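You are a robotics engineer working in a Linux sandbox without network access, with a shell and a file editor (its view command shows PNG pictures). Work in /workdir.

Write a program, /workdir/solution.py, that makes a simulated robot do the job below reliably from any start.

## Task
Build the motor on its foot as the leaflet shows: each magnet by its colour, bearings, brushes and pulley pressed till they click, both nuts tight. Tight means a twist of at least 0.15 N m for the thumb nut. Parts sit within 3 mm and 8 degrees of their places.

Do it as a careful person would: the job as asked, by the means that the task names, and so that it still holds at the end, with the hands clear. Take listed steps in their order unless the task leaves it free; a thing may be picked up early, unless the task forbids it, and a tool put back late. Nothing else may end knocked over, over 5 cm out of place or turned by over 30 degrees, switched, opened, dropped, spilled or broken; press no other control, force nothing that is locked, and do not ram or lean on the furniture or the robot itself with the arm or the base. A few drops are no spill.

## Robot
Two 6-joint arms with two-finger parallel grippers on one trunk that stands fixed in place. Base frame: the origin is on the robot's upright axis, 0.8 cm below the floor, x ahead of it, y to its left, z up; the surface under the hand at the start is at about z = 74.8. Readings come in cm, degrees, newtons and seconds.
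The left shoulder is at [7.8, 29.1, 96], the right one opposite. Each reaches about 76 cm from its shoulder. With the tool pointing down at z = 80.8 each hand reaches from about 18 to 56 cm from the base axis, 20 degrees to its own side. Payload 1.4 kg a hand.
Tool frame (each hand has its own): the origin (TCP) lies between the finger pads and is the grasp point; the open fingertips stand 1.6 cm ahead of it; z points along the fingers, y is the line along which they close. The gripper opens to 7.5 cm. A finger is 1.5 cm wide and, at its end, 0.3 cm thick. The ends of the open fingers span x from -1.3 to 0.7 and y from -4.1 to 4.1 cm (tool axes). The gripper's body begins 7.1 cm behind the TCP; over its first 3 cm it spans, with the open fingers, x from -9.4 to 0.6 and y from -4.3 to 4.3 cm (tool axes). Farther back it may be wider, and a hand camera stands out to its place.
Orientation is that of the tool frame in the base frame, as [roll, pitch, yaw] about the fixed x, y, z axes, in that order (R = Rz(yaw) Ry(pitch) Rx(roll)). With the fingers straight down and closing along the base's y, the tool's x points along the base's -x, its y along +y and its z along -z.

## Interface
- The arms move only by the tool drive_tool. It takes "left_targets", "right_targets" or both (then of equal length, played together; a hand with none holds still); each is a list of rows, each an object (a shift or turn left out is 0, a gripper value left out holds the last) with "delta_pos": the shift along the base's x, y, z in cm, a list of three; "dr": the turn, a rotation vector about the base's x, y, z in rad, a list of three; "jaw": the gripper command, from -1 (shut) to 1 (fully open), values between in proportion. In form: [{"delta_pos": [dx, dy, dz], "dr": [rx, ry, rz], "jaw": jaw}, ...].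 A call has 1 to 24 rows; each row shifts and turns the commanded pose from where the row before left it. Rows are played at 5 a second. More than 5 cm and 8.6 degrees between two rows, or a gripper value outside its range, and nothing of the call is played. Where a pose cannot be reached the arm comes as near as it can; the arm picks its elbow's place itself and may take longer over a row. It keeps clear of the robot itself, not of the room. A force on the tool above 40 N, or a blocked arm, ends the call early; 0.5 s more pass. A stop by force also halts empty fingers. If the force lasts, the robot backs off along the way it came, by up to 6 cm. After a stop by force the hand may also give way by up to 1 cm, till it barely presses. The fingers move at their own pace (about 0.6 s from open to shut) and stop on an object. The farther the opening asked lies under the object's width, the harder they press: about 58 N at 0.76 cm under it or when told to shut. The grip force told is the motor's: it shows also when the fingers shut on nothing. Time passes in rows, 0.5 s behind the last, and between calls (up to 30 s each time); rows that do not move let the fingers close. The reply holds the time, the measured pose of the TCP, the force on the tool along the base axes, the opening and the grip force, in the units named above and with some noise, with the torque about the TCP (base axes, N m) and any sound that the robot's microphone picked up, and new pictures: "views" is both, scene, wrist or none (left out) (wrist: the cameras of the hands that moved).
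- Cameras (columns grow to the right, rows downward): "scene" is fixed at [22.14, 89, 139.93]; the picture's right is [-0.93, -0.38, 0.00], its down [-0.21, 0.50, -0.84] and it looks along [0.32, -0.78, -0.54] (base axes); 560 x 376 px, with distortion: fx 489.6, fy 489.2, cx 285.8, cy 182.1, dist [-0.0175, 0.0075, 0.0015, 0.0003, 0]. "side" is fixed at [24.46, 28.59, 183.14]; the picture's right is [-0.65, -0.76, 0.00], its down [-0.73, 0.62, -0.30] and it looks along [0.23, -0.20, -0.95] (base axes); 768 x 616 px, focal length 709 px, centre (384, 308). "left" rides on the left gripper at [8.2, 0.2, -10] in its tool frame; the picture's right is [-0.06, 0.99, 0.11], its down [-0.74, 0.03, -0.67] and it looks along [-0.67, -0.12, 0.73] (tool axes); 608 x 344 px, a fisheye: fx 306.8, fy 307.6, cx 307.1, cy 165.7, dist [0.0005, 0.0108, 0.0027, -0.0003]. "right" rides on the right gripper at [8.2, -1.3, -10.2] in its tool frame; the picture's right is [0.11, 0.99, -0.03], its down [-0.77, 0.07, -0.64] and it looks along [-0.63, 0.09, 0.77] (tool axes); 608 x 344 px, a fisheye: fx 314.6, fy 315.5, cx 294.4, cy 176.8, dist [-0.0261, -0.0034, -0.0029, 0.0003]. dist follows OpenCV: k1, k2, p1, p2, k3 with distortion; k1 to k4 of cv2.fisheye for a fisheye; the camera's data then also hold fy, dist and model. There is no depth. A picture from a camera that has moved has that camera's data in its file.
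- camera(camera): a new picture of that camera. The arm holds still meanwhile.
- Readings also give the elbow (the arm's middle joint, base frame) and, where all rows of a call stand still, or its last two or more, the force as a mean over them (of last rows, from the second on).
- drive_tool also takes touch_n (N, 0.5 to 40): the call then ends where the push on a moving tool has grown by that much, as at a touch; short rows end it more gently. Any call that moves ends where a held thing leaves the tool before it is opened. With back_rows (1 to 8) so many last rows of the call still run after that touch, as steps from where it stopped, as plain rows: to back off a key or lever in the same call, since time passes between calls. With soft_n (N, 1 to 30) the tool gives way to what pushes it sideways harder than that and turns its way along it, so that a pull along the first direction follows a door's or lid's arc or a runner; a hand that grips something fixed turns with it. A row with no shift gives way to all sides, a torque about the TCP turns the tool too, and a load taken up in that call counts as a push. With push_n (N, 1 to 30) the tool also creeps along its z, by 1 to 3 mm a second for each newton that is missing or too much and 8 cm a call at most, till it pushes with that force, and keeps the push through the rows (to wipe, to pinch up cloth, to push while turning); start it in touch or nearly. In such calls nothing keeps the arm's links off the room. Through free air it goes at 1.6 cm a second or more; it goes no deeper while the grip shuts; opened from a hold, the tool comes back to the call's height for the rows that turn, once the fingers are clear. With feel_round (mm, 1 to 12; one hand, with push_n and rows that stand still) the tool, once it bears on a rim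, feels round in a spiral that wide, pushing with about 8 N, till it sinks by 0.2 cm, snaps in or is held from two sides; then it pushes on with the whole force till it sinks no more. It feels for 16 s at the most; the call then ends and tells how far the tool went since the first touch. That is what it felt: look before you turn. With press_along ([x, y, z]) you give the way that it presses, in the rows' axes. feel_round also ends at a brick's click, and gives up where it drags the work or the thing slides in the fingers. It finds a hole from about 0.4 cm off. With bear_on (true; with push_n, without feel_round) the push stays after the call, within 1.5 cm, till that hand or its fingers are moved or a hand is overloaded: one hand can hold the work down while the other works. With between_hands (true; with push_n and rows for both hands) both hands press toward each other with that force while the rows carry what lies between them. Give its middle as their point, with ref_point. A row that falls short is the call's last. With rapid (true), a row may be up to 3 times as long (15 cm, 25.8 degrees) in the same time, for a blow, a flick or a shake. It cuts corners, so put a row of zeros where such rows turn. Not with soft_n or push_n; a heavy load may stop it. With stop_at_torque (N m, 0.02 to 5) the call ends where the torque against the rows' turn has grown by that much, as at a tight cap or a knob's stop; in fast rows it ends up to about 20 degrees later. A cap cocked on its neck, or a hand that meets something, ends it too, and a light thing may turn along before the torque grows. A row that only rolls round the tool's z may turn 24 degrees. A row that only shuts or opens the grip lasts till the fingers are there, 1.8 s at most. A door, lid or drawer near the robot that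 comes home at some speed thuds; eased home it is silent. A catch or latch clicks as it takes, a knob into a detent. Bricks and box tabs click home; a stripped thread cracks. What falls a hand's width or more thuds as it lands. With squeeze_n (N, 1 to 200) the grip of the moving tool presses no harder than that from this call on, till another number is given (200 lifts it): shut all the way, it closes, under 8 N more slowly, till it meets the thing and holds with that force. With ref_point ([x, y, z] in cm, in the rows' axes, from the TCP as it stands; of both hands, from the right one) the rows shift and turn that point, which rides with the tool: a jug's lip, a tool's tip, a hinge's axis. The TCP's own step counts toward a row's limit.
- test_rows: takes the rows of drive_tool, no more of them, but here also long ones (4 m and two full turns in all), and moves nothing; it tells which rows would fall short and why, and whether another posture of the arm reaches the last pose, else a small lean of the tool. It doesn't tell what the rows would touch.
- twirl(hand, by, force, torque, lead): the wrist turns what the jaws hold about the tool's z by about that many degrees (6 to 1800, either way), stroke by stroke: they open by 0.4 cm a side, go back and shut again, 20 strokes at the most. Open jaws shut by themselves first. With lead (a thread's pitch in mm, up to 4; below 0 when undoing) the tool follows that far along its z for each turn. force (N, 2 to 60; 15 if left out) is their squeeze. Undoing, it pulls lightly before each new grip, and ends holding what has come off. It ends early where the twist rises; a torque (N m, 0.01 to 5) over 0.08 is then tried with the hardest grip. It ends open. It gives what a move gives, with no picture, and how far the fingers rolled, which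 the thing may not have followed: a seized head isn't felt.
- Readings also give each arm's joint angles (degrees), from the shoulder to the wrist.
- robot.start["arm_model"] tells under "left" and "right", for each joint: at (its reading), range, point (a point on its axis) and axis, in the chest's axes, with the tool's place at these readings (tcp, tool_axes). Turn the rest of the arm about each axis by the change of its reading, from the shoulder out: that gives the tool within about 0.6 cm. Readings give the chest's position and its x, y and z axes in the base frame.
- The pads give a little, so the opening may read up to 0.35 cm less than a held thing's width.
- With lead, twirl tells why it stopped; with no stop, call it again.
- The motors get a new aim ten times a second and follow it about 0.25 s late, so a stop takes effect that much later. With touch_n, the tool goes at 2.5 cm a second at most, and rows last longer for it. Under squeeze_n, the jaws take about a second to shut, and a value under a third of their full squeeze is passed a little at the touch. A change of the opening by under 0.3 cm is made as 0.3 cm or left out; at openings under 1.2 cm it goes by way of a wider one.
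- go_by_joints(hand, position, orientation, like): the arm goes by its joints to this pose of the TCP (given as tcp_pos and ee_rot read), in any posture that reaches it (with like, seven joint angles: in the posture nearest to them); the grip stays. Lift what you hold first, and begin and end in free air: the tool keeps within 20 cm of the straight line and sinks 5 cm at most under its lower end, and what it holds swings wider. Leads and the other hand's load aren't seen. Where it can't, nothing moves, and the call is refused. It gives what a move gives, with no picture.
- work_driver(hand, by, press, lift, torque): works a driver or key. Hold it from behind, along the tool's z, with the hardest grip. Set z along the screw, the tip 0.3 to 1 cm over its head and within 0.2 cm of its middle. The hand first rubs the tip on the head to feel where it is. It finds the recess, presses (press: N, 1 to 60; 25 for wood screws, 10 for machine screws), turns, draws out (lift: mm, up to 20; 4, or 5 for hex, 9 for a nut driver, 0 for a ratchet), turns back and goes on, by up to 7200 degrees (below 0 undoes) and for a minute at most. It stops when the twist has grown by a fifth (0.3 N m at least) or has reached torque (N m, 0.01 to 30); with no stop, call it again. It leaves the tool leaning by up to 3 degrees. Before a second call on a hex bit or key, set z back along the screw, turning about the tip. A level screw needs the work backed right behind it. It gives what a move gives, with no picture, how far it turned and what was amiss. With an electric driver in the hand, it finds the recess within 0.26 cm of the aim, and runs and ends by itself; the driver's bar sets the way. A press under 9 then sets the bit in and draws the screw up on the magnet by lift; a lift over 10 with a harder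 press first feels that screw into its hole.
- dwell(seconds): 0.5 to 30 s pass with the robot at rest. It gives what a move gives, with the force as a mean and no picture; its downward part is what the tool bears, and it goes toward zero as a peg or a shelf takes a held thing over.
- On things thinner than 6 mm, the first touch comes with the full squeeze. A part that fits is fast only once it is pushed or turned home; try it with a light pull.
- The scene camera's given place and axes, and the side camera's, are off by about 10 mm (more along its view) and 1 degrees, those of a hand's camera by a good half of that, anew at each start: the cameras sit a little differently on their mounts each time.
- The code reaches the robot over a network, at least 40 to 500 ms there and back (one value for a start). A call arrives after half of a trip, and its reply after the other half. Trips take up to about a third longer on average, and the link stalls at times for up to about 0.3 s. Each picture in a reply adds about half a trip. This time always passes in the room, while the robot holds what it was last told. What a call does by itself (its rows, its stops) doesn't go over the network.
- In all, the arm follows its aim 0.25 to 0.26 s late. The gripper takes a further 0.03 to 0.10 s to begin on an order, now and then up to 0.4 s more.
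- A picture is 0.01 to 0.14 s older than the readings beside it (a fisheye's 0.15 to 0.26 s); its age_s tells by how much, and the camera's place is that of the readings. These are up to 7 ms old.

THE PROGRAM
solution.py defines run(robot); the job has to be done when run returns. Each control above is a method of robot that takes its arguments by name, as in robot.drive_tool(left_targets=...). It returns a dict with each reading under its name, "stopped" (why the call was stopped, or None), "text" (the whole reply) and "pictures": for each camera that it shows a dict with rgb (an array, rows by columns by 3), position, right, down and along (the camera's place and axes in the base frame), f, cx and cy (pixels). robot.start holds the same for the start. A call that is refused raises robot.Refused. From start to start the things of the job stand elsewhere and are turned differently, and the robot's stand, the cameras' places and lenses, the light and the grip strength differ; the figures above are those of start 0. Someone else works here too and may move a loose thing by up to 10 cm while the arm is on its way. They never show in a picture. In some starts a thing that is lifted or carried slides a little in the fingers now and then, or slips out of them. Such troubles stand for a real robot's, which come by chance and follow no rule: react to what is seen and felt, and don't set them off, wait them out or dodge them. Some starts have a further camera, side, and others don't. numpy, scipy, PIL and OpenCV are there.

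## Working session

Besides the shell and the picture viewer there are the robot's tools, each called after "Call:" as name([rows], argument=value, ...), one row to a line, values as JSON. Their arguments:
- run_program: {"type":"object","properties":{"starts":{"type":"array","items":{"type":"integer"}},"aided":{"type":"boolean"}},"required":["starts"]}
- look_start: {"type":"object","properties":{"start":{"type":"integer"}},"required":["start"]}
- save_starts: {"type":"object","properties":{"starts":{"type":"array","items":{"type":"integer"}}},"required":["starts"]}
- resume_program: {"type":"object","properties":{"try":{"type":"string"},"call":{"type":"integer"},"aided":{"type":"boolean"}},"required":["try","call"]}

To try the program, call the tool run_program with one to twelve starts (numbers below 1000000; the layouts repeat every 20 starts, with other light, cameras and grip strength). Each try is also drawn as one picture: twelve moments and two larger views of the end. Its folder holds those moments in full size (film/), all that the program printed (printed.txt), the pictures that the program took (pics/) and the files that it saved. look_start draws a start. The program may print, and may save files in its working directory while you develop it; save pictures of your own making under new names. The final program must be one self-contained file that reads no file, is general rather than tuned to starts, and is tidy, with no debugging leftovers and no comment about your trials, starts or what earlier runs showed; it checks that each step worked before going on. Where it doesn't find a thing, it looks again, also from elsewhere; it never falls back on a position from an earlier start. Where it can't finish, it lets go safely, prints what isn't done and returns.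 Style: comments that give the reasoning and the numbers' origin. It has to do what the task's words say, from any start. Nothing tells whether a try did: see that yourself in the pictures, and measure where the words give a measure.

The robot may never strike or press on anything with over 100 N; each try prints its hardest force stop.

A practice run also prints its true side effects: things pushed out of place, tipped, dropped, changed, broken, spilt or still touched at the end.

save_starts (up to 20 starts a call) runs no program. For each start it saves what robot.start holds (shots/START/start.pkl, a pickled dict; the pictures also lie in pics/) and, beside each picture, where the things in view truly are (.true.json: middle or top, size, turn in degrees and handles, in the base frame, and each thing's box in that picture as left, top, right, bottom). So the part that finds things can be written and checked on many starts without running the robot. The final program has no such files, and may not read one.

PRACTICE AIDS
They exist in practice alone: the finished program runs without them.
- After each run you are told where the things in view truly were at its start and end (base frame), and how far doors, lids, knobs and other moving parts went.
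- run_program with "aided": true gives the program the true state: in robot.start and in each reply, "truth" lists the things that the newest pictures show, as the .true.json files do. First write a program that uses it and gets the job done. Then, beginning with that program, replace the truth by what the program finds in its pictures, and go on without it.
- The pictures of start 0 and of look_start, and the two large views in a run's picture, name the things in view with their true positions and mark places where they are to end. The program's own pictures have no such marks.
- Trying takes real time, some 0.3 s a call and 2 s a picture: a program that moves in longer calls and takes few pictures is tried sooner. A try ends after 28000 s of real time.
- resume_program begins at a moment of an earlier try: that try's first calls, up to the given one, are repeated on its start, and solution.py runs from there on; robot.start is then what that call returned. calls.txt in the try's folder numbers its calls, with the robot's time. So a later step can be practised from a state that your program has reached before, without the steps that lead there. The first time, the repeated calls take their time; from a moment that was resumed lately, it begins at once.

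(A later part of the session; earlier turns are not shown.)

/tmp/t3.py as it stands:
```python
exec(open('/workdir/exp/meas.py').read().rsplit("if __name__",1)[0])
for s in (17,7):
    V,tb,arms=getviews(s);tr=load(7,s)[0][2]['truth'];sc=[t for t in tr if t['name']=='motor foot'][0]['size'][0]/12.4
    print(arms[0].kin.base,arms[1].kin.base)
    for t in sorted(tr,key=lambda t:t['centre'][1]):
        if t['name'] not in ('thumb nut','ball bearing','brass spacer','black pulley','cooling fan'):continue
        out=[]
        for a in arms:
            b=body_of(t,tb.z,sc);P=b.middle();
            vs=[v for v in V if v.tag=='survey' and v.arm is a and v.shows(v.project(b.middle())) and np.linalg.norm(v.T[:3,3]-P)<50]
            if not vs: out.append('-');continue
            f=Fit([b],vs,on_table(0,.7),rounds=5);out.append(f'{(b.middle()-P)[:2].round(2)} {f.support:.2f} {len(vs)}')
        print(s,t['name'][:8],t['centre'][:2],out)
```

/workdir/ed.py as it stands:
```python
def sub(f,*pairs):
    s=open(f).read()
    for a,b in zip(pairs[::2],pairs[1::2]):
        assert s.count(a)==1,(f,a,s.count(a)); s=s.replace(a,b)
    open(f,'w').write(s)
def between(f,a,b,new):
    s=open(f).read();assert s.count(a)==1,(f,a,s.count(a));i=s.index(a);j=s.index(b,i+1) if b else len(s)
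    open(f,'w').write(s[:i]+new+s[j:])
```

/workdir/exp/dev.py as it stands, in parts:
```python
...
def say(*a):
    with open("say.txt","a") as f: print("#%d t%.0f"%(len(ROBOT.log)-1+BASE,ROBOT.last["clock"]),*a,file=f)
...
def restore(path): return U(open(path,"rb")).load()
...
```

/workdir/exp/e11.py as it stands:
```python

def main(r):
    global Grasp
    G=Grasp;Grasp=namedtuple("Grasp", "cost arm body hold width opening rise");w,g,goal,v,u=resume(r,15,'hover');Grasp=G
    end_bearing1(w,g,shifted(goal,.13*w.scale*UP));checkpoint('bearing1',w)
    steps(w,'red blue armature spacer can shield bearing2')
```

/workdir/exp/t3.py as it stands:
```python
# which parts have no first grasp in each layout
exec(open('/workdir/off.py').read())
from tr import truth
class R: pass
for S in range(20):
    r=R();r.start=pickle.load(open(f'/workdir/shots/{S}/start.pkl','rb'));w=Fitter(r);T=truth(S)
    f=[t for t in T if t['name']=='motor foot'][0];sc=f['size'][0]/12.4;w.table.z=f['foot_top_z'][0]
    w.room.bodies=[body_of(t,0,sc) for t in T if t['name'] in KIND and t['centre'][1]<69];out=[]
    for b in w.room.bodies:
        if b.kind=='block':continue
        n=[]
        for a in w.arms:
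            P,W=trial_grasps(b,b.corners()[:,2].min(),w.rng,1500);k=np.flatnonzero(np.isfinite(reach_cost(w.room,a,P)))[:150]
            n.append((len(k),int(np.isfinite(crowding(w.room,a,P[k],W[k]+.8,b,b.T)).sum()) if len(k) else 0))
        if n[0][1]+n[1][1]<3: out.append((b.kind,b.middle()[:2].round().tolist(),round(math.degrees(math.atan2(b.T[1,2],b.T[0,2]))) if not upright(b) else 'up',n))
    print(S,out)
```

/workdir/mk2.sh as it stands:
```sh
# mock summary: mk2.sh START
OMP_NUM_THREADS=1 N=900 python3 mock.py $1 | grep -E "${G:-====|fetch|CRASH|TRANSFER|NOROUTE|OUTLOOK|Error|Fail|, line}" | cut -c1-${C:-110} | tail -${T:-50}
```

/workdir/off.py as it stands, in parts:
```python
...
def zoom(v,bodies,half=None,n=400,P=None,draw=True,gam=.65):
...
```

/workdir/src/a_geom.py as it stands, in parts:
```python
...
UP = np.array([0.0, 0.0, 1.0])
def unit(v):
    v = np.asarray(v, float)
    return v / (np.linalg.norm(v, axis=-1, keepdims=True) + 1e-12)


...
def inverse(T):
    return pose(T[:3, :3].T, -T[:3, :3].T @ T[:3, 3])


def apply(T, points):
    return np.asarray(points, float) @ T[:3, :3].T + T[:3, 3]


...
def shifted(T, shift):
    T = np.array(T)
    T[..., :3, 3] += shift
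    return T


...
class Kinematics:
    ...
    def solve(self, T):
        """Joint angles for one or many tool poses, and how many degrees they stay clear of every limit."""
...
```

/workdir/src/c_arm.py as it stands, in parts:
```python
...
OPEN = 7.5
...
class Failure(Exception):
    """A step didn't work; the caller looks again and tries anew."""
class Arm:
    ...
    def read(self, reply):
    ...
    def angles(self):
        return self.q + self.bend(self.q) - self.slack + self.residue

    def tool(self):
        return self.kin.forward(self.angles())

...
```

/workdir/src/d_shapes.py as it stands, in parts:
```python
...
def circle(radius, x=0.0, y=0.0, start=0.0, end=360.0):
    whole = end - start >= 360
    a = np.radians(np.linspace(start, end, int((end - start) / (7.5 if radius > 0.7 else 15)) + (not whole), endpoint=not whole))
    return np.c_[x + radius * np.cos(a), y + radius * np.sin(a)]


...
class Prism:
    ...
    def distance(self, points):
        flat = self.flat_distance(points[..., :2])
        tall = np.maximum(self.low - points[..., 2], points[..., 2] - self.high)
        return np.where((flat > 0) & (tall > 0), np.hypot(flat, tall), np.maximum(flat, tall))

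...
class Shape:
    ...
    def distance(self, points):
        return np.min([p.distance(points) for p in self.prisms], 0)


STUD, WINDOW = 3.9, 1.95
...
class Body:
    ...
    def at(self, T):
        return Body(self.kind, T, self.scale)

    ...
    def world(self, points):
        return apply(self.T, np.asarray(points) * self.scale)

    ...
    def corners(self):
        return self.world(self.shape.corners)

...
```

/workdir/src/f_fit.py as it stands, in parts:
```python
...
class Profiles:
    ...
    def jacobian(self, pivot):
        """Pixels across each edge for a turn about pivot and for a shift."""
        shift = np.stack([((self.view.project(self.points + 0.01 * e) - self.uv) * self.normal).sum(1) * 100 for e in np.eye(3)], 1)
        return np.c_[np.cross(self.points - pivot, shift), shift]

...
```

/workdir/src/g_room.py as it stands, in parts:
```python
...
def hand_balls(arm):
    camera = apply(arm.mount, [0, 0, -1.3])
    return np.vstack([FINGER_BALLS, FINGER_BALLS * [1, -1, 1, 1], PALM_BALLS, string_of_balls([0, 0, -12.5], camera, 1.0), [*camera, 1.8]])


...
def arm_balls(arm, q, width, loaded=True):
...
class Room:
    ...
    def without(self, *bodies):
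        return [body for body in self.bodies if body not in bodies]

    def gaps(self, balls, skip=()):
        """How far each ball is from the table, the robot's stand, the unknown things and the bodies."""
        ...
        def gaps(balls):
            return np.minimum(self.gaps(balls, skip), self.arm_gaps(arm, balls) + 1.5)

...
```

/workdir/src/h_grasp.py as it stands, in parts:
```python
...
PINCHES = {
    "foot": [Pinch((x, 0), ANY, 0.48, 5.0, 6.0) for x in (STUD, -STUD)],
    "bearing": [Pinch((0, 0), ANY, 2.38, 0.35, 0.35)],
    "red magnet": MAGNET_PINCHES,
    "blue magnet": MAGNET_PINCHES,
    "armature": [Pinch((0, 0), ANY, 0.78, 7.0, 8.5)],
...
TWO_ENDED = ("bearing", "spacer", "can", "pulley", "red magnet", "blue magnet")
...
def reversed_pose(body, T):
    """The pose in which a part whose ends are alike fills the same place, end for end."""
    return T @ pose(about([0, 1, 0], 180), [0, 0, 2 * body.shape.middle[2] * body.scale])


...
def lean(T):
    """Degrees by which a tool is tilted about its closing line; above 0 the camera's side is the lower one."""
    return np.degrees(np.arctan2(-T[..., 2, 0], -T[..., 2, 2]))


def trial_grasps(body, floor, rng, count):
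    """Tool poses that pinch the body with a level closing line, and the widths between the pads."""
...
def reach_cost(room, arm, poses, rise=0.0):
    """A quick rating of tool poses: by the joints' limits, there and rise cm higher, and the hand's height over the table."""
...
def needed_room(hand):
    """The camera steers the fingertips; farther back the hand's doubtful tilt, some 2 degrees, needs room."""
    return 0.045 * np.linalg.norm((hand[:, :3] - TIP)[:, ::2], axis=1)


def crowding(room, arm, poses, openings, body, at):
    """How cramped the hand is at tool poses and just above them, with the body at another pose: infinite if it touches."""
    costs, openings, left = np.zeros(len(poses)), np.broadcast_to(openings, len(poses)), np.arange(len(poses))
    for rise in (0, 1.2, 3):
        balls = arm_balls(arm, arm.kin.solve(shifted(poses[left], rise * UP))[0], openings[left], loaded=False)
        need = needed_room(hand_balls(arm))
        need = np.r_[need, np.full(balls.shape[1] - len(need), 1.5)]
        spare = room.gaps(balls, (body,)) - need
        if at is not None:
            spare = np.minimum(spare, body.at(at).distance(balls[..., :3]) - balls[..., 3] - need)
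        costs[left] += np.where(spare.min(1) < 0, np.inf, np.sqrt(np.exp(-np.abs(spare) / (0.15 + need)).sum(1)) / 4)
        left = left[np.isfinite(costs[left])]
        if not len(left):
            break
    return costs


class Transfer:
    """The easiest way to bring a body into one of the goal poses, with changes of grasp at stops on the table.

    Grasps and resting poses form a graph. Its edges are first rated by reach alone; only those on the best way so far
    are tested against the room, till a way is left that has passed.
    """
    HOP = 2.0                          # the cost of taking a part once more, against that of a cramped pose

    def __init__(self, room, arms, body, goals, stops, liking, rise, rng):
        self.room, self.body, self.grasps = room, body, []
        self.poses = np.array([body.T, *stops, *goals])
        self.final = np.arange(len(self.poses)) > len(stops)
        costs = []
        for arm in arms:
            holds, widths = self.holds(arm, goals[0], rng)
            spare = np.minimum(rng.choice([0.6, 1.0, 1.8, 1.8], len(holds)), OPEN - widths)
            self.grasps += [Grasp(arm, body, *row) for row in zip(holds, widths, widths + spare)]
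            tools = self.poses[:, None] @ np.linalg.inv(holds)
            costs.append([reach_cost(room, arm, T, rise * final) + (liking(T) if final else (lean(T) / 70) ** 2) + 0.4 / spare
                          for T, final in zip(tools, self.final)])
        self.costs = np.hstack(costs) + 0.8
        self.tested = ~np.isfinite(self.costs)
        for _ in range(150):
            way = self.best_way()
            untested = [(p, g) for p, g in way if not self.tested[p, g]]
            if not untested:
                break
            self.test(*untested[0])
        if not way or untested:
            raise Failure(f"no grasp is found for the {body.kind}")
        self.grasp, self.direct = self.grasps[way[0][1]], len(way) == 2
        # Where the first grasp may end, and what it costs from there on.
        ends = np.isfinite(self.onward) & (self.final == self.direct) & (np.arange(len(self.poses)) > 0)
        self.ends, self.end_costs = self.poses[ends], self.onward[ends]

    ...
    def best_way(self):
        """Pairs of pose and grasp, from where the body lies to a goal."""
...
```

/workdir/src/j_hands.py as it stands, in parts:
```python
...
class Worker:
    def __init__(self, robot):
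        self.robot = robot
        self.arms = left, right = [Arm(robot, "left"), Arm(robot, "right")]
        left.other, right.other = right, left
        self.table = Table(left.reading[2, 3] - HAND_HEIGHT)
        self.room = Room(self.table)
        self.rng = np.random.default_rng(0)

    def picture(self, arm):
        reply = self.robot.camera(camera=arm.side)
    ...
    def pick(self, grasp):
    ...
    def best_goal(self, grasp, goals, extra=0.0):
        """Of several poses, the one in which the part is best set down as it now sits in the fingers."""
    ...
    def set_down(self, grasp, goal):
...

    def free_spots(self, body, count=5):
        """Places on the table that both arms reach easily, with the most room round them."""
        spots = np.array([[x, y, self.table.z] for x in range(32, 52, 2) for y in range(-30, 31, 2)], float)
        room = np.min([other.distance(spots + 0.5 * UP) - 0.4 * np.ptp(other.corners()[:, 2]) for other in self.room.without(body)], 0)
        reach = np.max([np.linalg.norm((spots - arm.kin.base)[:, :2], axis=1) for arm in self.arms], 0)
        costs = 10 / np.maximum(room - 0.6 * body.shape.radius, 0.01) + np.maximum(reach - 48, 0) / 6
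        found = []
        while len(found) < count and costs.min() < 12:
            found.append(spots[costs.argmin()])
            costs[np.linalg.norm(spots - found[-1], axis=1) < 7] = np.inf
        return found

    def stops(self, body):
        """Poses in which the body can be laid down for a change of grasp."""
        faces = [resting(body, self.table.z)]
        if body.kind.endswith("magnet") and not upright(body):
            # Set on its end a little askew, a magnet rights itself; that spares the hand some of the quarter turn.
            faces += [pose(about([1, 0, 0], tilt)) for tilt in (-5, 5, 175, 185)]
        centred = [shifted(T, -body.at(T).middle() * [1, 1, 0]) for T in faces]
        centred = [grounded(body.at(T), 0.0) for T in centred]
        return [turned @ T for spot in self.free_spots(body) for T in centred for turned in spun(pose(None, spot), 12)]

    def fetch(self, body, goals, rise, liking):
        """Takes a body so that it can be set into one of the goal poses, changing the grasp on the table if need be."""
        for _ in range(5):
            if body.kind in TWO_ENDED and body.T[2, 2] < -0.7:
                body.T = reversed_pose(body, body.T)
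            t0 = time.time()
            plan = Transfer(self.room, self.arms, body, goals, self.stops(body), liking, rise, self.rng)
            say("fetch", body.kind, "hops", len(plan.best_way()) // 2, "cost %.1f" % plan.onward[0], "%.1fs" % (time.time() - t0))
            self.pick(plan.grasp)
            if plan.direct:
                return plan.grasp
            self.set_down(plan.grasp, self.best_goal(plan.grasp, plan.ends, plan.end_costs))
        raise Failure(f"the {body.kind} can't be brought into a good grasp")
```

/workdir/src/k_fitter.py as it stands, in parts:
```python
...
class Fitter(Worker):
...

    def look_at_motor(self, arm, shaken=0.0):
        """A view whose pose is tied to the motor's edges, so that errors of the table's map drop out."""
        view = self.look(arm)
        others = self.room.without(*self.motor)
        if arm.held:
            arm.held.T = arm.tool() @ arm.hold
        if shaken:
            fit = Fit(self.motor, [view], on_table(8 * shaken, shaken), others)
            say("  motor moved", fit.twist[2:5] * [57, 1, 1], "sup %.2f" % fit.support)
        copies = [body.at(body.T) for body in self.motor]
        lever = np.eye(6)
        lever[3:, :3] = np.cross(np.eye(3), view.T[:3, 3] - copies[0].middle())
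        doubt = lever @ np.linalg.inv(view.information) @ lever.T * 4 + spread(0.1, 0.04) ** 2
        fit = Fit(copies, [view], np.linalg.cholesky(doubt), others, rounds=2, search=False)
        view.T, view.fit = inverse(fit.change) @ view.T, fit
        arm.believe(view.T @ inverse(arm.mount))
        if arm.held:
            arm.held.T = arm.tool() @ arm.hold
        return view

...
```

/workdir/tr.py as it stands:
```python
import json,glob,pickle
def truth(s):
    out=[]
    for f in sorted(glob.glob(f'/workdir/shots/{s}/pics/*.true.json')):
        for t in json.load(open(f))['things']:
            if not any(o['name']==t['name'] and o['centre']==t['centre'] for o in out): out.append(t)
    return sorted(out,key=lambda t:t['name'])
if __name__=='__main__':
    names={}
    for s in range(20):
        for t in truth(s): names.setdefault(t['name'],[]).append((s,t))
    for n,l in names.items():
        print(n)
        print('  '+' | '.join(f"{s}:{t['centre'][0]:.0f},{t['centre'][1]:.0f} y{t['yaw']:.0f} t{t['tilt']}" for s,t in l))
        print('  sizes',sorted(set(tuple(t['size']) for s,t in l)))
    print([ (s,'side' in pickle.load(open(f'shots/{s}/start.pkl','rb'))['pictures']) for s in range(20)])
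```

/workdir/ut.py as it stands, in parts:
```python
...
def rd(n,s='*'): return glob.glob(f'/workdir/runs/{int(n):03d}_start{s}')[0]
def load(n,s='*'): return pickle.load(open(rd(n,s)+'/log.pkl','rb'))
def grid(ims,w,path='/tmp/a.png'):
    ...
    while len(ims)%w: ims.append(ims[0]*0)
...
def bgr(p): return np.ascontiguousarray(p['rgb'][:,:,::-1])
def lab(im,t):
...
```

```bash
cd /workdir && export OMP_NUM_THREADS=1 && python3 - <<'E'
from ed import *
between('src/j_hands.py','    def free_spots','    def stops','''    def free_spots(self, body, count=6):
        """Places on the table that an arm reaches easily, with the most room round them; some lie between the arms."""
        spots = np.array([[x, y, self.table.z] for x in range(30, 54, 2) for y in range(-36, 37, 2)], float)
        room = np.min([other.distance(spots + 0.5 * UP) - 0.4 * np.ptp(other.corners()[:, 2]) for other in self.room.without(body)], 0)
        reach = np.array([np.linalg.norm((spots - arm.kin.base)[:, :2], axis=1) for arm in self.arms])
        costs = 10 / np.maximum(room - 0.6 * body.shape.radius, 0.01) + np.clip(reach.max(0) - 52, 0, 10) / 6
        costs += np.maximum(np.abs(reach.min(0) - 40) - 5, 0)
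        for balls in self.keep_free:
            low = balls[balls[:, 2] - balls[:, 3] < body.corners()[:, 2].max() + 2]
            if len(low):
                costs[(cdist(spots[:, :2], low[:, :2]) - low[:, 3]).min(1) < body.shape.radius + 1.5] = np.inf
        found = []
        while len(found) < count and costs.min() < 12:
            found.append(spots[costs.argmin()])
            costs[np.linalg.norm(spots - found[-1], axis=1) < 7] = np.inf
        return found

''')
between('src/j_hands.py','    def fetch',None,'''    def fetch(self, body, goals, rise, liking):
        """Takes a body so that it can be set into one of the goal poses, changing the grasp on the table if need be."""
        for _ in range(7):
            if body.kind in TWO_ENDED and body.T[2, 2] < -0.7:
                body.T = reversed_pose(body, body.T)
            t0 = time.time()
            try:
                plan = Transfer(self.room, self.arms, body, goals, self.stops(body), liking, rise, self.rng)
            except Failure:
                self.make_room(body)
                continue
            say("fetch", body.kind, "hops", len(plan.best_way()) // 2, "cost %.1f" % plan.onward[0], "%.1fs" % (time.time() - t0))
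            self.pick(plan.grasp)
            if plan.direct:
                return plan.grasp
            self.set_down(plan.grasp, self.best_goal(plan.grasp, plan.ends, plan.end_costs))
        raise Failure(f"the {body.kind} can't be brought into a good grasp")

    def loose(self):
        return [body for body in self.room.without(*self.motor) if body.kind in PINCHES]

    def put_aside(self, bodies, balls):
        """Moves loose parts to where they don't touch the balls."""
        self.keep_free.append(balls)
        try:
            for body in sorted(bodies, key=lambda body: body.T[0, 3]):
                goals = np.array(self.stops(body))
                grasp = self.fetch(body, goals, 0.0, lambda T: (lean(T) / 70) ** 2)
                self.set_down(grasp, self.best_goal(grasp, goals))
        finally:
            self.keep_free.pop()

    def make_room(self, body):
        """Clears away the fewest parts that keep an arm from a body."""
        movable, options = [other for other in self.loose() if other is not body], []
        for arm in self.arms:
            poses, widths = trial_grasps(body, body.corners()[:, 2].min(), self.rng, 3000)
            chosen = self.rng.permutation(np.flatnonzero(np.isfinite(reach_cost(self.room, arm, poses))))[:60]
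            for T, width in zip(poses[chosen], widths[chosen]):
                balls = swollen(arm, arm_balls(arm, arm.kin.solve(T)[0], min(width + 1, OPEN)))
                if self.room.gaps(balls, (body, *movable)).min() > 0:
                    options.append(([other for other in movable if (other.distance(balls[:, :3]) - balls[:, 3]).min() < 0.3], balls))
        if not options or len(self.keep_free) > 2:
            raise Failure(f"no hand can get at the {body.kind}")
        say("make room", body.kind, [b.kind for b in min(options, key=lambda option: len(option[0]))[0]])
        self.put_aside(*min(options, key=lambda option: len(option[0])))
''')
sub('src/j_hands.py','''        self.rng = np.random.default_rng(0)
''','''        self.rng = np.random.default_rng(0)
        self.motor, self.keep_free = [], []
''')
between('src/k_fitter.py','    def __init__','    def look_at_motor','')
between('src/h_grasp.py','def crowding','class Transfer','''def arm_room(arm, count):
    need = needed_room(hand_balls(arm))
    return np.r_[need, np.full(count - len(need), 1.5)]


def swollen(arm, balls):
    return balls + np.outer(arm_room(arm, balls.shape[-2]), [0, 0, 0, 1])


def crowding(room, arm, poses, openings, body, at):
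    """How cramped the hand is at tool poses and just above them, with the body at another pose: infinite if it touches."""
    costs, openings, left = np.zeros(len(poses)), np.broadcast_to(openings, len(poses)), np.arange(len(poses))
    for rise in (0, 1.2, 3):
        balls = arm_balls(arm, arm.kin.solve(shifted(poses[left], rise * UP))[0], openings[left], loaded=False)
        need = arm_room(arm, balls.shape[1])
        spare = room.gaps(balls, (body,)) - need
        if at is not None:
            spare = np.minimum(spare, body.at(at).distance(balls[..., :3]) - balls[..., 3] - need)
        costs[left] += np.where(spare.min(1) < 0, np.inf, np.sqrt(np.exp(-np.abs(spare) / (0.15 + need)).sum(1)) / 4)
        left = left[np.isfinite(costs[left])]
        if not len(left):
            break
    return costs


''')
sub('exp/e11.py',";Grasp=G",";Grasp=G;w.keep_free=[]")
E
sed -i 's/====|fetch/====|make room|fetch/' mk2.sh; sh mk.sh exp/aid.py exp/steps.py exp/e11.py; time sh mk2.sh 12
```

```text
TRANSFER fail blue magnet [66.43 31.03 72.55] start ok 0 tested 1230 goal ok 144 stops 26591 362 onward inf 32
TRANSFER fail blue magnet [66.43 31.03 72.55] start ok 129 tested 1088 goal ok 147 stops 26088 362 onward inf 
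NOROUTE right [-20.   8.  98.  74.  90.   0.] 14.0 11.88 58 [ 28.61 -42.44  95.74   0.18] 22.6
NOROUTE right [ 79.  19.  98.  55. 134.  84.] 33.0 2.59 144 [ 6.    7.5  94.39  1.8 ] 1.8
NOROUTE right [ 79.  19.  98.  55. 134.  84.] 33.0 2.56 144 [ 6.03  7.5  94.36  1.8 ] 1.7
NOROUTE right [ 15.  62.  57.  50.  86. -18.] 18.0 2.0 4 [ 52.88 -15.77  76.17   0.18] 3.6
#122 t34 ===== red
#122 t34 fetch red magnet hops 3 cost 11.5 1.3s
#144 t72 fetch red magnet hops 2 cost 7.7 0.8s
#165 t108 fetch red magnet hops 1 cost 4.1 0.3s
#195 t161 ===== blue
#195 t161 make room blue magnet ['can']
#195 t161 fetch can hops 1 cost 3.4 0.3s
#218 t207 make room blue magnet []
#218 t207 fetch blue magnet hops 3 cost 12.2 0.7s
#237 t236 fetch blue magnet hops 2 cost 7.9 0.9s
#258 t274 fetch blue magnet hops 1 cost 3.7 0.4s
#290 t319 ===== armature
#290 t319 fetch armature hops 1 cost 3.7 0.5s
#329 t371 ===== spacer
#329 t371 fetch spacer hops 1 cost 3.0 0.4s
#359 t413 ===== can
#359 t413 fetch can hops 1 cost 3.4 0.5s
#392 t457 ===== shield
#392 t457 fetch shield hops 1 cost 3.0 0.4s
#442 t556 ===== bearing2
#442 t556 fetch bearing hops 1 cost 3.2 0.4s
real	0m39.960s
user	0m39.584s
sys	0m0.365s
```

Call:
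resume_program(try="015_start12", call=95, aided=true)

```text
start 12: the program ran to its end; ended at 786 s after 349 calls; force stops 0; side effects: none; picture: runs/016_start12/film.png
truly, at the start (base frame, cm): motor foot middle [62.0, 12.2, 78.1], turned -15.0 degrees; copper armature middle [48.2, -7.1, 78.7], turned -7.0 degrees; brass spacer middle [33.2, 22.8, 74.0], turned -59.0 degrees; steel motor can middle [51.3, 36.7, 76.5], turned -94.0 degrees; end shield middle [42.6, 24.3, 74.3], turned -167.0 degrees; cooling fan middle [50.7, 2.4, 74.6], turned 53.0 degrees; ball bearing middle [54.3, -17.4, 74.0], turned 156.0 degrees; red magnet middle [57.0, 0.6, 74.4], turned -17.0 degrees; blue magnet middle [68.2, 30.1, 74.4], turned 62.0 degrees; ball bearing middle [48.4, -22.0, 74.0], turned -19.0 degrees; yellow carbon brush middle [63.0, -8.0, 74.6], turned 72.0 degrees; yellow carbon brush middle [65.0, -16.8, 75.7], turned 100.0 degrees; thumb nut middle [44.6, 14.2, 74.3], turned -162.0 degrees; thumb nut middle [37.3, 37.2, 74.3], turned -146.0 degrees; black pulley middle [39.7, -12.2, 74.3], turned -104.0 degrees; parts block middle [64.0, -12.3, 74.8], turned -77.0 degrees
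truly, at the end (base frame, cm): motor foot middle [38.0, 1.2, 78.1], turned -117.0 degrees; copper armature middle [48.2, -7.1, 78.7], turned -7.0 degrees; brass spacer middle [33.2, 22.8, 74.0], turned -59.0 degrees; steel motor can middle [38.6, -21.1, 76.5], turned 176.0 degrees; end shield middle [42.6, 24.3, 74.3], turned -167.0 degrees; cooling fan middle [50.7, 2.4, 74.6], turned 53.0 degrees; ball bearing middle [54.3, -17.4, 74.0], turned 156.0 degrees; red magnet middle [36.5, 1.9, 77.2], turned 64.0 degrees; blue magnet middle [41.0, 33.8, 74.4], turned 53.0 degrees; ball bearing middle [38.0, 1.2, 75.6], turned 6.0 degrees; yellow carbon brush middle [63.0, -8.0, 74.6], turned 72.0 degrees; yellow carbon brush middle [65.0, -16.8, 75.7], turned 100.0 degrees; thumb nut middle [44.6, 14.2, 74.3], turned -162.0 degrees; thumb nut middle [37.3, 37.2, 74.3], turned -146.0 degrees; black pulley middle [39.7, -12.2, 74.3], turned -104.0 degrees
CRASH Failure("the blue magnet isn't where it was")
```

```bash
cd /workdir && cut -c1-230 runs/016_start12/say.txt | grep -v '^ ' | sed 's/  */ /g' | head -90
```

```text
#97 t231 motor moved [-0.04 -0.02 0.07] sup 0.41
#99 t238 hold change [ 0.36 -1.7 -0.02 -0.07 -0.02 0.04] sup 0.47 90 [0.67 0.64 0.69 0.12 0.15 0.15]
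#122 t263 aimed 2 [-0.03 -0.01 0. ] h 0.33 [ 1.15 -0.86 0.01]
#124 t266 enter (0, 0) at [-0.03 -0.02 -0.27] [(' bearing', [54.3, -17.4, 74.0], 156.0, 0, [73.6, 74.4]), (' bearing', [38.0, 1.2, 75.8], 6.0, 3, [75.3, 76.3])]
#126 t270 [(' bearing', [54.3, -17.4, 74.0], 156.0, 0, [73.6, 74.4]), (' bearing', [38.0, 1.1, 75.7], 6.0, 0, [75.4, 76.1])]
#145 t296 press 8 [5.9 5.9 7.7] [0.01 0.02 0.08] [ 0.03 0. 0.07 -0.15 -0.02 0.02]
#146 t298 press 12 [ 1.3 1.8 10.1] [-0. 0. 0.03] [-0.01 0.05 0.11 -0.18 -0.11 -0.01]
#147 t299 press 16 [ 2.9 1.8 14.3] [-0.03 -0.02 -0.03] [ 0.07 0.06 0.24 -0.27 -0.11 -0.01]
#148 t301 TEXT ['heard: snap'] ['heard']
#148 t301 press 20 [-1.1 -1.6 17.6] [-0.01 -0. -0.19] [ 0.08 0.22 0.3 -0.54 -0.06 -0.01]
#149 t302 press 24 [ 3.6 3. 22.1] [-0.02 -0.01 -0.24] [ 0.03 0.25 0.37 -0.63 -0.07 0.02]
#150 t304 press 28 [-3.8 -3.4 26. ] [-0.04 -0.04 -0.32] [ 0.05 0.35 0.3 -0.58 -0.09 0.02]
#151 t305 press 32 [-0.3 -0.3 29. ] [-0.18 -0.17 -0.46] [ 0.11 0.37 0.73 -0.68 -0.1 0.01]
#152 t307 press 36 [-1.5 0.3 31.9] [-0.33 -0.32 -0.93] [ 0.02 0.97 0.77 -0.73 -0.11 0.01]
#156 t311 CHECK bearing [0. 0.01 1.51] [-0.6 -1.48 -0.1 ] sup 0.51 [('tor foot', [38.0, 1.2, 78.1], -117.0, 0, [73.6, 82.5]), (' bearing', [54.3, -17.4, 74.0], 156.0, 0, [73.6, 74.4]), (' bearing', [38.0, 1.2, 75.6], 6.0, 0, [7
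#156 t311 CHECKPOINT bearing1
#156 t311 ===== red
#156 t311 fetch red magnet hops 3 cost 11.5 1.7s
#161 t328 pick red magnet left lean 32 open 5.9 [ 0. -0.04 0.03] sup 0.49 30
#170 t340 refit [ 0. 0.01 -0. ] err [-0.21 0.21 -0.62] [-0.05 0.03 0.02] width 4.03 4.08 moved [-0.02 0.03 -0.02] sup 0.42 hold err [ 0.22 0.8 0.64 0.04 -0.02 -0.04]
#171 t344 lifted [ 0.52 0.79 -0.19 -0.55 0.36 -1.76] [ 0.4 -1.4 -5.2]
#174 t352 hold change [-0.15 0.45 -0.42 0.19 -0.08 -0.28] sup 0.60 101 [0.25 0.16 0.55 0.41 0.26 0.15]
#176 t358 down [ 0.63 0.65 -0.06 -0.32 0.02 0.17]
#179 t362 rests [-0.01 0.31 0.17] sup 0.36 [('d magnet', [37.8, 16.3, 74.4], 13.0, 90, [73.6, 75.1])]
#179 t362 fetch red magnet hops 2 cost 7.6 1.1s
#182 t372 pick red magnet left lean -28 open 5.8 [ 0. -0. -0.01] sup 0.52 74
#190 t382 refit [0. 0. 0.] err [-0.37 0.12 -0.37] [0.06 0. 0. ] width 3.89 4.01 moved [ 0.02 -0.04 -0.03] sup 0.51 hold err [ 0.77 0.67 -0.59 0.11 -0.1 -0.04]
#191 t385 lifted [ 0.57 0.42 -0.06 0.03 -0. 0.1 ] [-0.3 0.2 -5.6]
#194 t397 hold change [ 0.15 0.42 0.13 -0.01 0.07 0.01] sup 0.56 120 [0.61 0.37 0.57 0.18 0.29 0.05]
#196 t402 down [ 0.61 -0.06 0.01 0.2 0.22 -0.01]
#199 t406 rests [-0.01 0.12 0.39] sup 0.47 [('d magnet', [46.3, -21.3, 75.7], -149.0, 180, [73.6, 77.7])]
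#199 t406 fetch red magnet hops 1 cost 3.8 0.4s
#203 t420 pick red magnet right lean 2 open 5.8 [ 0.01 -0.03 0.01] sup 0.48 104
#218 t439 refit [-0. 0.01 0.01] err [-0.11 0.01 -0.2 ] [-0.01 0.02 0.02] width 3.89 4.01 moved [ 0.01 -0.02 -0.05] sup 0.47 hold err [ 0.07 0.21 0.05 -0.04 0.05 -0.02]
#219 t443 lifted [-0.22 0.44 0.65 -0.43 -0.07 -0.4 ] [-0.1 -0.4 -4.5]
#226 t462 motor moved [-0.01 -0.09 -0.06] sup 0.48
#228 t468 hold change [-0.27 0.37 0.15 -0.03 0. 0.02] sup 0.49 158 [0.24 0.19 0.29 0.09 0.11 0.09]
#354 t608 aimed 5 [-0.1 -0.1 0. ] h 0.59 [-0.16 -0.01 0.06]
#356 t611 at [0.01 0.07 1.57] [('d magnet', [36.6, 1.9, 77.2], 64.0, 179, [75.1, 79.3])]
#360 t616 CHECK red magnet [-0.03 -0.03 1.48] [0.51 0.4 0.34] sup 0.48 [('tor foot', [38.0, 1.2, 78.1], -117.0, 0, [73.6, 82.5]), ('d magnet', [36.5, 1.9, 77.2], 64.0, 180, [75.1, 79.2])]
#360 t616 CHECKPOINT red
#360 t616 ===== blue
#360 t616 make room blue magnet ['can']
#360 t616 fetch can hops 1 cost 3.4 0.4s
#362 t624 pick can left lean 38 open 7.2 [ 0.01 -0.02 -0.06] sup 0.33 68
#377 t642 refit [-0. 0.03 0.04] err [ 0.06 0.01 -0.12] [ 0.05 0.02 -0.03] width 5.31 5.36 moved [-0. -0.01 0.01] sup 0.29 hold err [-0.02 -0.06 -0.09 0.01 0. 0.07]
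#378 t645 lifted [-0.1 2.13 -0.14 -0.84 -0.05 -1.04] [-0.9 0.4 -7.2]
#385 t669 hold change [ 0.43 0.24 -0.31 -0.01 -0.03 -0.02] sup 0.42 220 [0.11 0.12 0.68 0.14 0.14 0.06]
#387 t674 down [0.71 0.09 0.31 0.28 0.63 0.03]
#390 t678 rests [0.05 0.3 0.24] sup 0.37 [('otor can', [38.6, -21.1, 76.5], 176.0, 0, [73.6, 79.4])]
#390 t678 make room blue magnet []
#390 t678 fetch blue magnet hops 3 cost 11.5 0.5s
#393 t688 pick blue magnet left lean 39 open 5.8 [ 0. 0.04 -0.04] sup 0.49 49
#410 t710 refit [ 0. 0.08 -0.1 ] err [0.42 0.33 0. ] [-0.01 0.06 0. ] width 3.89 4.01 moved [ 0.02 0.09 -0.08] sup 0.43 hold err [ 0.23 -0.03 -0.78 -0.07 -0.03 0.09]
#411 t713 lifted [ 0.51 1.11 0.51 -0.42 -0.1 -1.53] [ 0.4 0.4 -4.7]
#414 t721 hold change [ 0.26 -0.6 -0.4 0.1 -0.02 -0.08] sup 0.61 79 [0.19 0.32 0.19 0.1 0.61 0.16]
#416 t727 down [-1.04 -0.03 -0.06 -0.12 -0.03 0.04]
#419 t731 rests [ 0. -0.04 0.08] sup 0.60 [('e magnet', [49.7, 36.1, 74.4], 2.0, 90, [73.6, 75.1])]
#419 t731 fetch blue magnet hops 2 cost 7.9 0.6s
#423 t746 pick blue magnet left lean 45 open 5.0 [-0. -0.01 0.19] sup 0.56 38
#433 t760 refit [0. 0.01 0.38] err [ 0.25 0.29 -0.09] [-0.06 -0.01 -0.02] width 3.89 4.01 moved [0.01 0.05 0.2 ] sup 0.55 hold err [-0.19 -0.68 -0.4 -0.23 0.03 0.17]
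#434 t763 lifted [-0.65 0.59 0.06 -0.03 -0.03 -0.36] [ 0. 0.2 -5.4]
#437 t771 hold change [-0.03 -2.32 -0.11 -0.1 0. 0.07] sup 0.62 66 [0.16 0.23 0.6 0.17 0.05 1.02]
#439 t776 down [-0.21 1.32 0.07 -0.29 -0.22 -0.13]
#442 t780 rests [ 0.01 -0.07 -0.64] sup 0.03 [('e magnet', [41.0, 33.8, 74.4], 53.0, 90, [73.7, 75.1])]
#442 t780 fetch blue magnet hops 1 cost 3.9 0.2s
#444 t785 pick blue magnet left lean 1 open 5.8 [-0.04 -0.46 0.4 ] sup 0.09 104
#444 t785 Traceback (most recent call last):
<run_path>.Failure: the blue magnet isn't where it was
```

View /workdir/runs/016_start12/film.png

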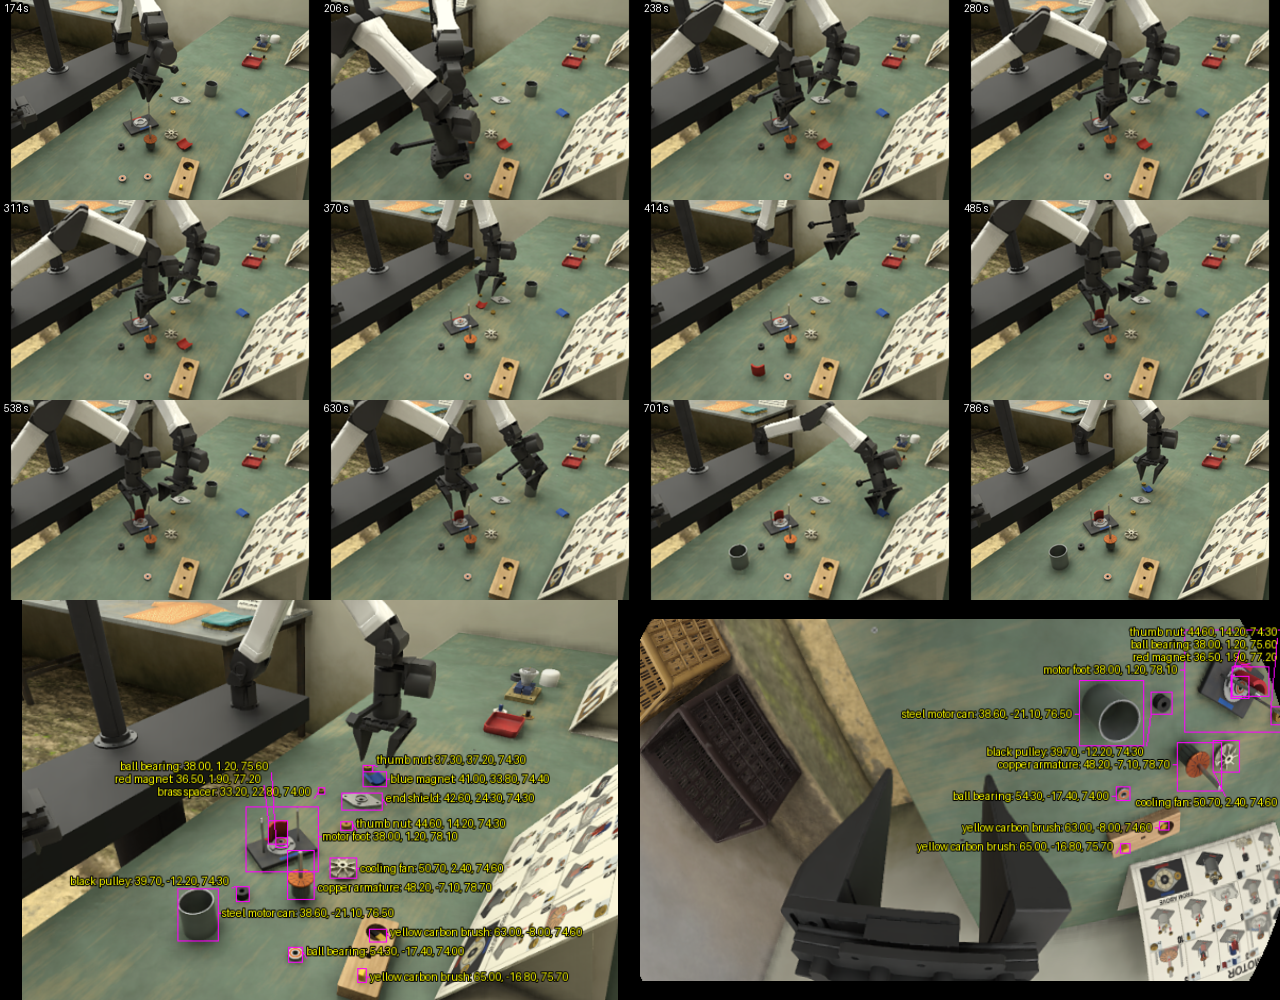

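```bash
cd /workdir && export OMP_NUM_THREADS=1 && python3 - <<'E'
exec(open('off.py').read())
L=load(16)
ims=[]
for i in (423,426,433,437,442):
    for j in range(i-95,i-95+2):
        n,k,o=L[j]
        if n=='camera': ims.append(lab(bgr(o['pictures'][k['camera']]),j+95));print(j+95,[(t['centre'],t['yaw'],t['tilt'],t['foot_top_z']) for t in o['truth'] if 'blue' in t['name']]);break
grid(ims[1:],2)
for j in range(436-95,442-95):
    n,k,o=L[j]
    if n!='camera':print(j+95,o['left_tcp_pos'],o['left_ee_rot'],o['left_grip_width'],o['left_joint angles'],o['left_contact_force'])
print([t for t in L[156-95][2]['truth'] if 'bear' in t['name']][-1])
q0=None
for j in range(229-95,275-95):
    n,k,o=L[j]
    if n=='camera':print(j+95,'cam');continue
    q=np.array(o['right_joint angles'])[[0,1,3,4,5,6]];q0=q if q0 is None else q0
    print(j+95,len(k['right_targets']),(q-q0).round(1),o['right_tcp_pos'])
E
```

```text
423 [([49.7, 36.1, 74.4], 2.0, 90, [73.6, 75.1])]
426 [([49.7, 36.1, 74.4], 2.0, 90, [73.6, 75.1])]
433 [([49.8, 36.1, 74.4], 3.0, 90, [73.6, 75.1])]
437 [([41.9, 32.1, 78.5], 0.0, 5, [76.4, 80.6])]
442 [([41.0, 33.8, 74.4], 53.0, 90, [73.7, 75.1])]
436 [42.18, 33.14, 80.13] [177.3, -40.9, -86.0] 3.89 [-25.8, 51.8, 0.0, 90.2, 58.8, 53.9, 60.4] [0.4, -0.1, 2.7]
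438 [42.23, 33.2, 78.71] [177.0, -42.7, -86.1] 3.89 [-26.1, 55.5, 0.0, 88.2, 58.8, 52.6, 58.9] [-6.1, -4.4, 2.1]
439 [41.92, 33.01, 78.04] [175.4, -43.4, -84.9] 3.89 [-26.2, 56.7, 0.0, 88.3, 58.8, 52.4, 58.9] [-1.5, -0.9, 2.2]
440 [41.94, 32.98, 78.07] [175.5, -43.4, -84.9] 5.02 [-26.1, 56.7, 0.0, 88.3, 58.9, 52.4, 58.9] [0.4, -0.1, -0.8]
441 [41.73, 32.84, 81.74] [175.2, -43.5, -84.8] 5.02 [-26.1, 51.2, 0.0, 89.1, 63.6, 52.3, 58.9] [5.2, 4.5, -4.0]
{'name': 'ball bearing', 'centre': [38.0, 1.2, 75.6], 'size': [2.2, 2.2, 0.7], 'yaw': 6.0, 'tilt': 0, 'foot_top_z': [75.2, 76.0]}
229 15 [0. 0. 0. 0. 0. 0.] [37.13, 1.76, 80.7]
230 cam
231 1 [-0.2 -0.1  0.   0.   0.2  0.3] [37.24, 1.63, 80.77]
232 1 [-0.2 -0.1  0.  -0.1  0.2  0.5] [37.27, 1.61, 80.78]
233 1 [-0.2 -0.1  0.  -0.1  0.2  0.5] [37.27, 1.61, 80.78]
234 1 [-0.2  0.   0.   0.   0.4  0.8] [37.29, 1.58, 80.76]
235 1 [-0.2  0.   0.  -0.1  0.3  0.8] [37.26, 1.6, 80.76]
236 1 [-0.2  0.   0.  -0.1  0.2  0.8] [37.26, 1.61, 80.76]
237 1 [-0.2 -0.1  0.  -0.1  0.2  0.8] [37.26, 1.62, 80.76]
238 1 [-0.2  0.   0.  -0.1  0.2  0.8] [37.27, 1.62, 80.76]
239 1 [-0.2  0.   0.  -0.1  0.2  0.8] [37.26, 1.63, 80.75]
240 1 [-0.2  0.   0.  -0.1  0.2  0.8] [37.28, 1.63, 80.77]
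241 1 [-0.2  0.   0.  -0.1  0.2  0.7] [37.28, 1.62, 80.78]
242 1 [-0.2  0.   0.   0.   0.2  0.5] [37.27, 1.62, 80.77]
243 1 [-0.2  0.   0.  -0.1  0.2  0.5] [37.27, 1.63, 80.77]
244 1 [-0.2  0.   0.  -0.1  0.2  0.5] [37.28, 1.63, 80.77]
245 1 [-0.2  0.   0.  -0.1  0.2  0.5] [37.28, 1.63, 80.77]
246 1 [-0.2 -0.1  0.  -0.1  0.2  0.5] [37.28, 1.64, 80.78]
247 1 [-0.2 -0.1  0.  -0.1  0.2  0.5] [37.28, 1.64, 80.78]
248 1 [-0.2  0.   0.   0.   0.2  0.2] [37.27, 1.65, 80.78]
249 1 [-0.2  0.   0.   0.   0.2  0.2] [37.28, 1.64, 80.77]
250 1 [-0.2  0.   0.   0.   0.2  0.2] [37.28, 1.64, 80.77]
251 1 [-0.2 -0.1  0.   0.   0.2  0.3] [37.27, 1.63, 80.78]
252 1 [-0.2 -0.1  0.   0.   0.2  0.3] [37.27, 1.63, 80.78]
253 1 [-0.2  0.   0.   0.   0.2  0.3] [37.27, 1.63, 80.77]
254 1 [-0.2  0.   0.   0.   0.2  0.2] [37.28, 1.63, 80.77]
255 1 [-0.2  0.   0.   0.   0.2  0.3] [37.27, 1.63, 80.77]
256 1 [-0.2  0.   0.   0.   0.2  0.3] [37.27, 1.63, 80.77]
257 1 [-0.2  0.   0.   0.   0.2  0.3] [37.27, 1.64, 80.77]
258 1 [-0.2  0.   0.   0.   0.2  0.3] [37.28, 1.64, 80.77]
259 1 [-0.2  0.   0.   0.   0.2  0.3] [37.28, 1.64, 80.77]
260 1 [-0.2  0.   0.   0.   0.2  0.3] [37.28, 1.64, 80.77]
261 cam
262 1 [-0.2  0.   0.  -0.1  0.2  0.7] [37.27, 1.63, 80.77]
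263 1 [-0.2  0.   0.  -0.1  0.3  0.8] [37.28, 1.63, 80.78]
264 1 [-0.2  0.   0.  -0.1  0.3  0.8] [37.28, 1.63, 80.78]
265 1 [-0.2  0.   0.  -0.1  0.3  0.8] [37.28, 1.63, 80.77]
266 1 [-0.2  0.   0.  -0.1  0.3  0.8] [37.28, 1.63, 80.77]
267 1 [-0.2  0.   0.  -0.1  0.2  0.7] [37.29, 1.63, 80.78]
268 1 [-0.2  0.   0.  -0.1  0.2  0.8] [37.29, 1.64, 80.78]
269 1 [-0.2  0.   0.  -0.1  0.2  0.8] [37.29, 1.64, 80.77]
270 1 [-0.2  0.   0.  -0.1  0.2  0.8] [37.29, 1.64, 80.77]
271 1 [-0.2  0.   0.  -0.1  0.2  0.8] [37.29, 1.64, 80.77]
272 1 [-0.2 -0.1  0.  -0.1  0.2  0.7] [37.28, 1.63, 80.78]
273 1 [-0.2 -0.1  0.  -0.1  0.2  0.7] [37.28, 1.63, 80.78]
274 1 [-0.2 -0.1  0.  -0.1  0.2  0.7] [37.28, 1.63, 80.78]
```

View /tmp/a.png

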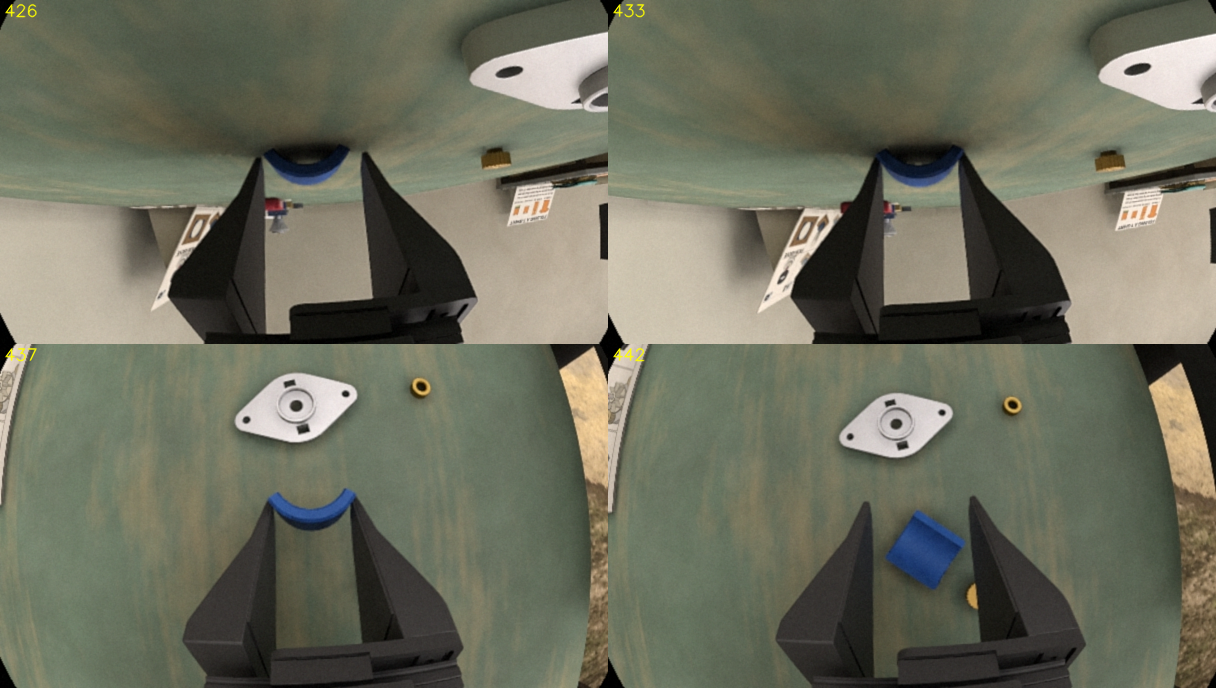

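```bash
cd /workdir && export OMP_NUM_THREADS=1 && ls runs/016_start12 && cat >> off.py <<'E'
def snapshot(n,s,k): return restore(glob.glob(rd(n,s)+f'/snap_{k:02d}_*')[0])
def drawballs(im,v,P,half,B):
    c=v.T[:3,3];z=unit(P-c);x=unit(np.cross(z,UP));y=np.cross(z,x);n=len(im)
    p=B[:,:3]-c;k=np.linalg.norm(P-c)/(p@z);p=p*k[:,None]
    for a,r in zip((np.c_[p@x,p@y]/half+1)/2*(n-1),B[:,3]*k/half*n/2): cv2.circle(im,tuple(int(u) for u in a),int(abs(r)),(0,255,255),1,cv2.LINE_AA)
    return im
E
python3 - <<'E'
exec(open('off.py').read())
V,B,H=snapshot(16,12,3);foot=[b for b in B if b.kind=='foot'][0];m=[b for b in B if b.kind=='red magnet'][0]
P=foot.world([0,0,6]);a=V[0].arm
ims=[zoom(V[0],[foot,m],6,420,P),zoom(V[1],[foot,m],6,420,P)]
balls=arm_balls(a,a.angles(),a.width,False);d=foot.distance(balls[:,:3])-balls[:,3];print(d.min(),apply(inverse(a.tool()),foot.world([[STUD,0,9.45],[-STUD,0,9.45]])),a.width)
V,B,H=snapshot(16,12,2);foot=[b for b in B if b.kind=='foot'][0];P=foot.world([0,0,2])
ims+=[zoom(V[0],[foot],3,420,P,draw=False)]
grid(ims,3)
L=load(16);k0=a.kin
for j in range(231-95,244-95):
    n,k,o=L[j];r=k['right_targets'][0];print(np.degrees(np.linalg.solve(k0.jacobian(a.q),np.r_[r['dr'],r['delta_pos']])).round(2),o['right_contact_force'])
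E
```

```text
calls.txt
ck_bearing1.pkl
ck_red.pkl
film
film.png
log.pkl
pics
printed.txt
say.txt
snap_01_bearing.pkl
snap_02_donebearing.pkl
snap_03_redmagnet.pkl
snap_04_doneredmagnet.pkl
solution.py
0.6945396401240991 [[ 0.91  3.67 -1.23]
 [ 0.92 -3.56 -1.21]] 3.89
[-0.21 -1.45  0.89  0.2   1.87  2.03] [-0.2, 0.4, -0.6]
[-0.14 -0.1   0.03 -0.12  0.12  0.12] [-0.9, 0.1, -0.7]
[-0.02 -0.02  0.02 -0.12  0.12  0.12] [-1.4, 0.2, -0.4]
[-0.   -0.    0.   -0.12  0.12  0.12] [-2.5, -3.8, 0.1]
[ 0.01  0.08 -0.07 -0.12 -1.   -0.79] [-1.8, -1.7, 0.0]
[ 0.01 -0.02  0.04 -0.12 -0.1   0.  ] [-1.8, -1.3, 0.5]
[-0.01  0.   -0.01 -0.12 -0.05 -0.01] [0.1, 1.9, 0.2]
[ 0.01 -0.01  0.01 -0.12 -0.   -0.  ] [-1.4, -0.5, -0.1]
[-0.01  0.02 -0.03 -0.12  0.01 -0.  ] [-2.1, -1.5, 1.4]
[ 0.01  0.    0.02 -0.12 -0.02  0.01] [-4.5, -3.8, -0.3]
[-0.   -0.01 -0.    1.07  0.03 -1.24] [-3.7, -1.3, -0.1]
[-0.01 -0.01 -0.   -0.12 -0.01 -0.12] [-4.6, -4.5, -0.8]
[ 0.    0.02 -0.01 -0.12 -0.01 -0.12] [-0.9, -0.4, 1.6]
```

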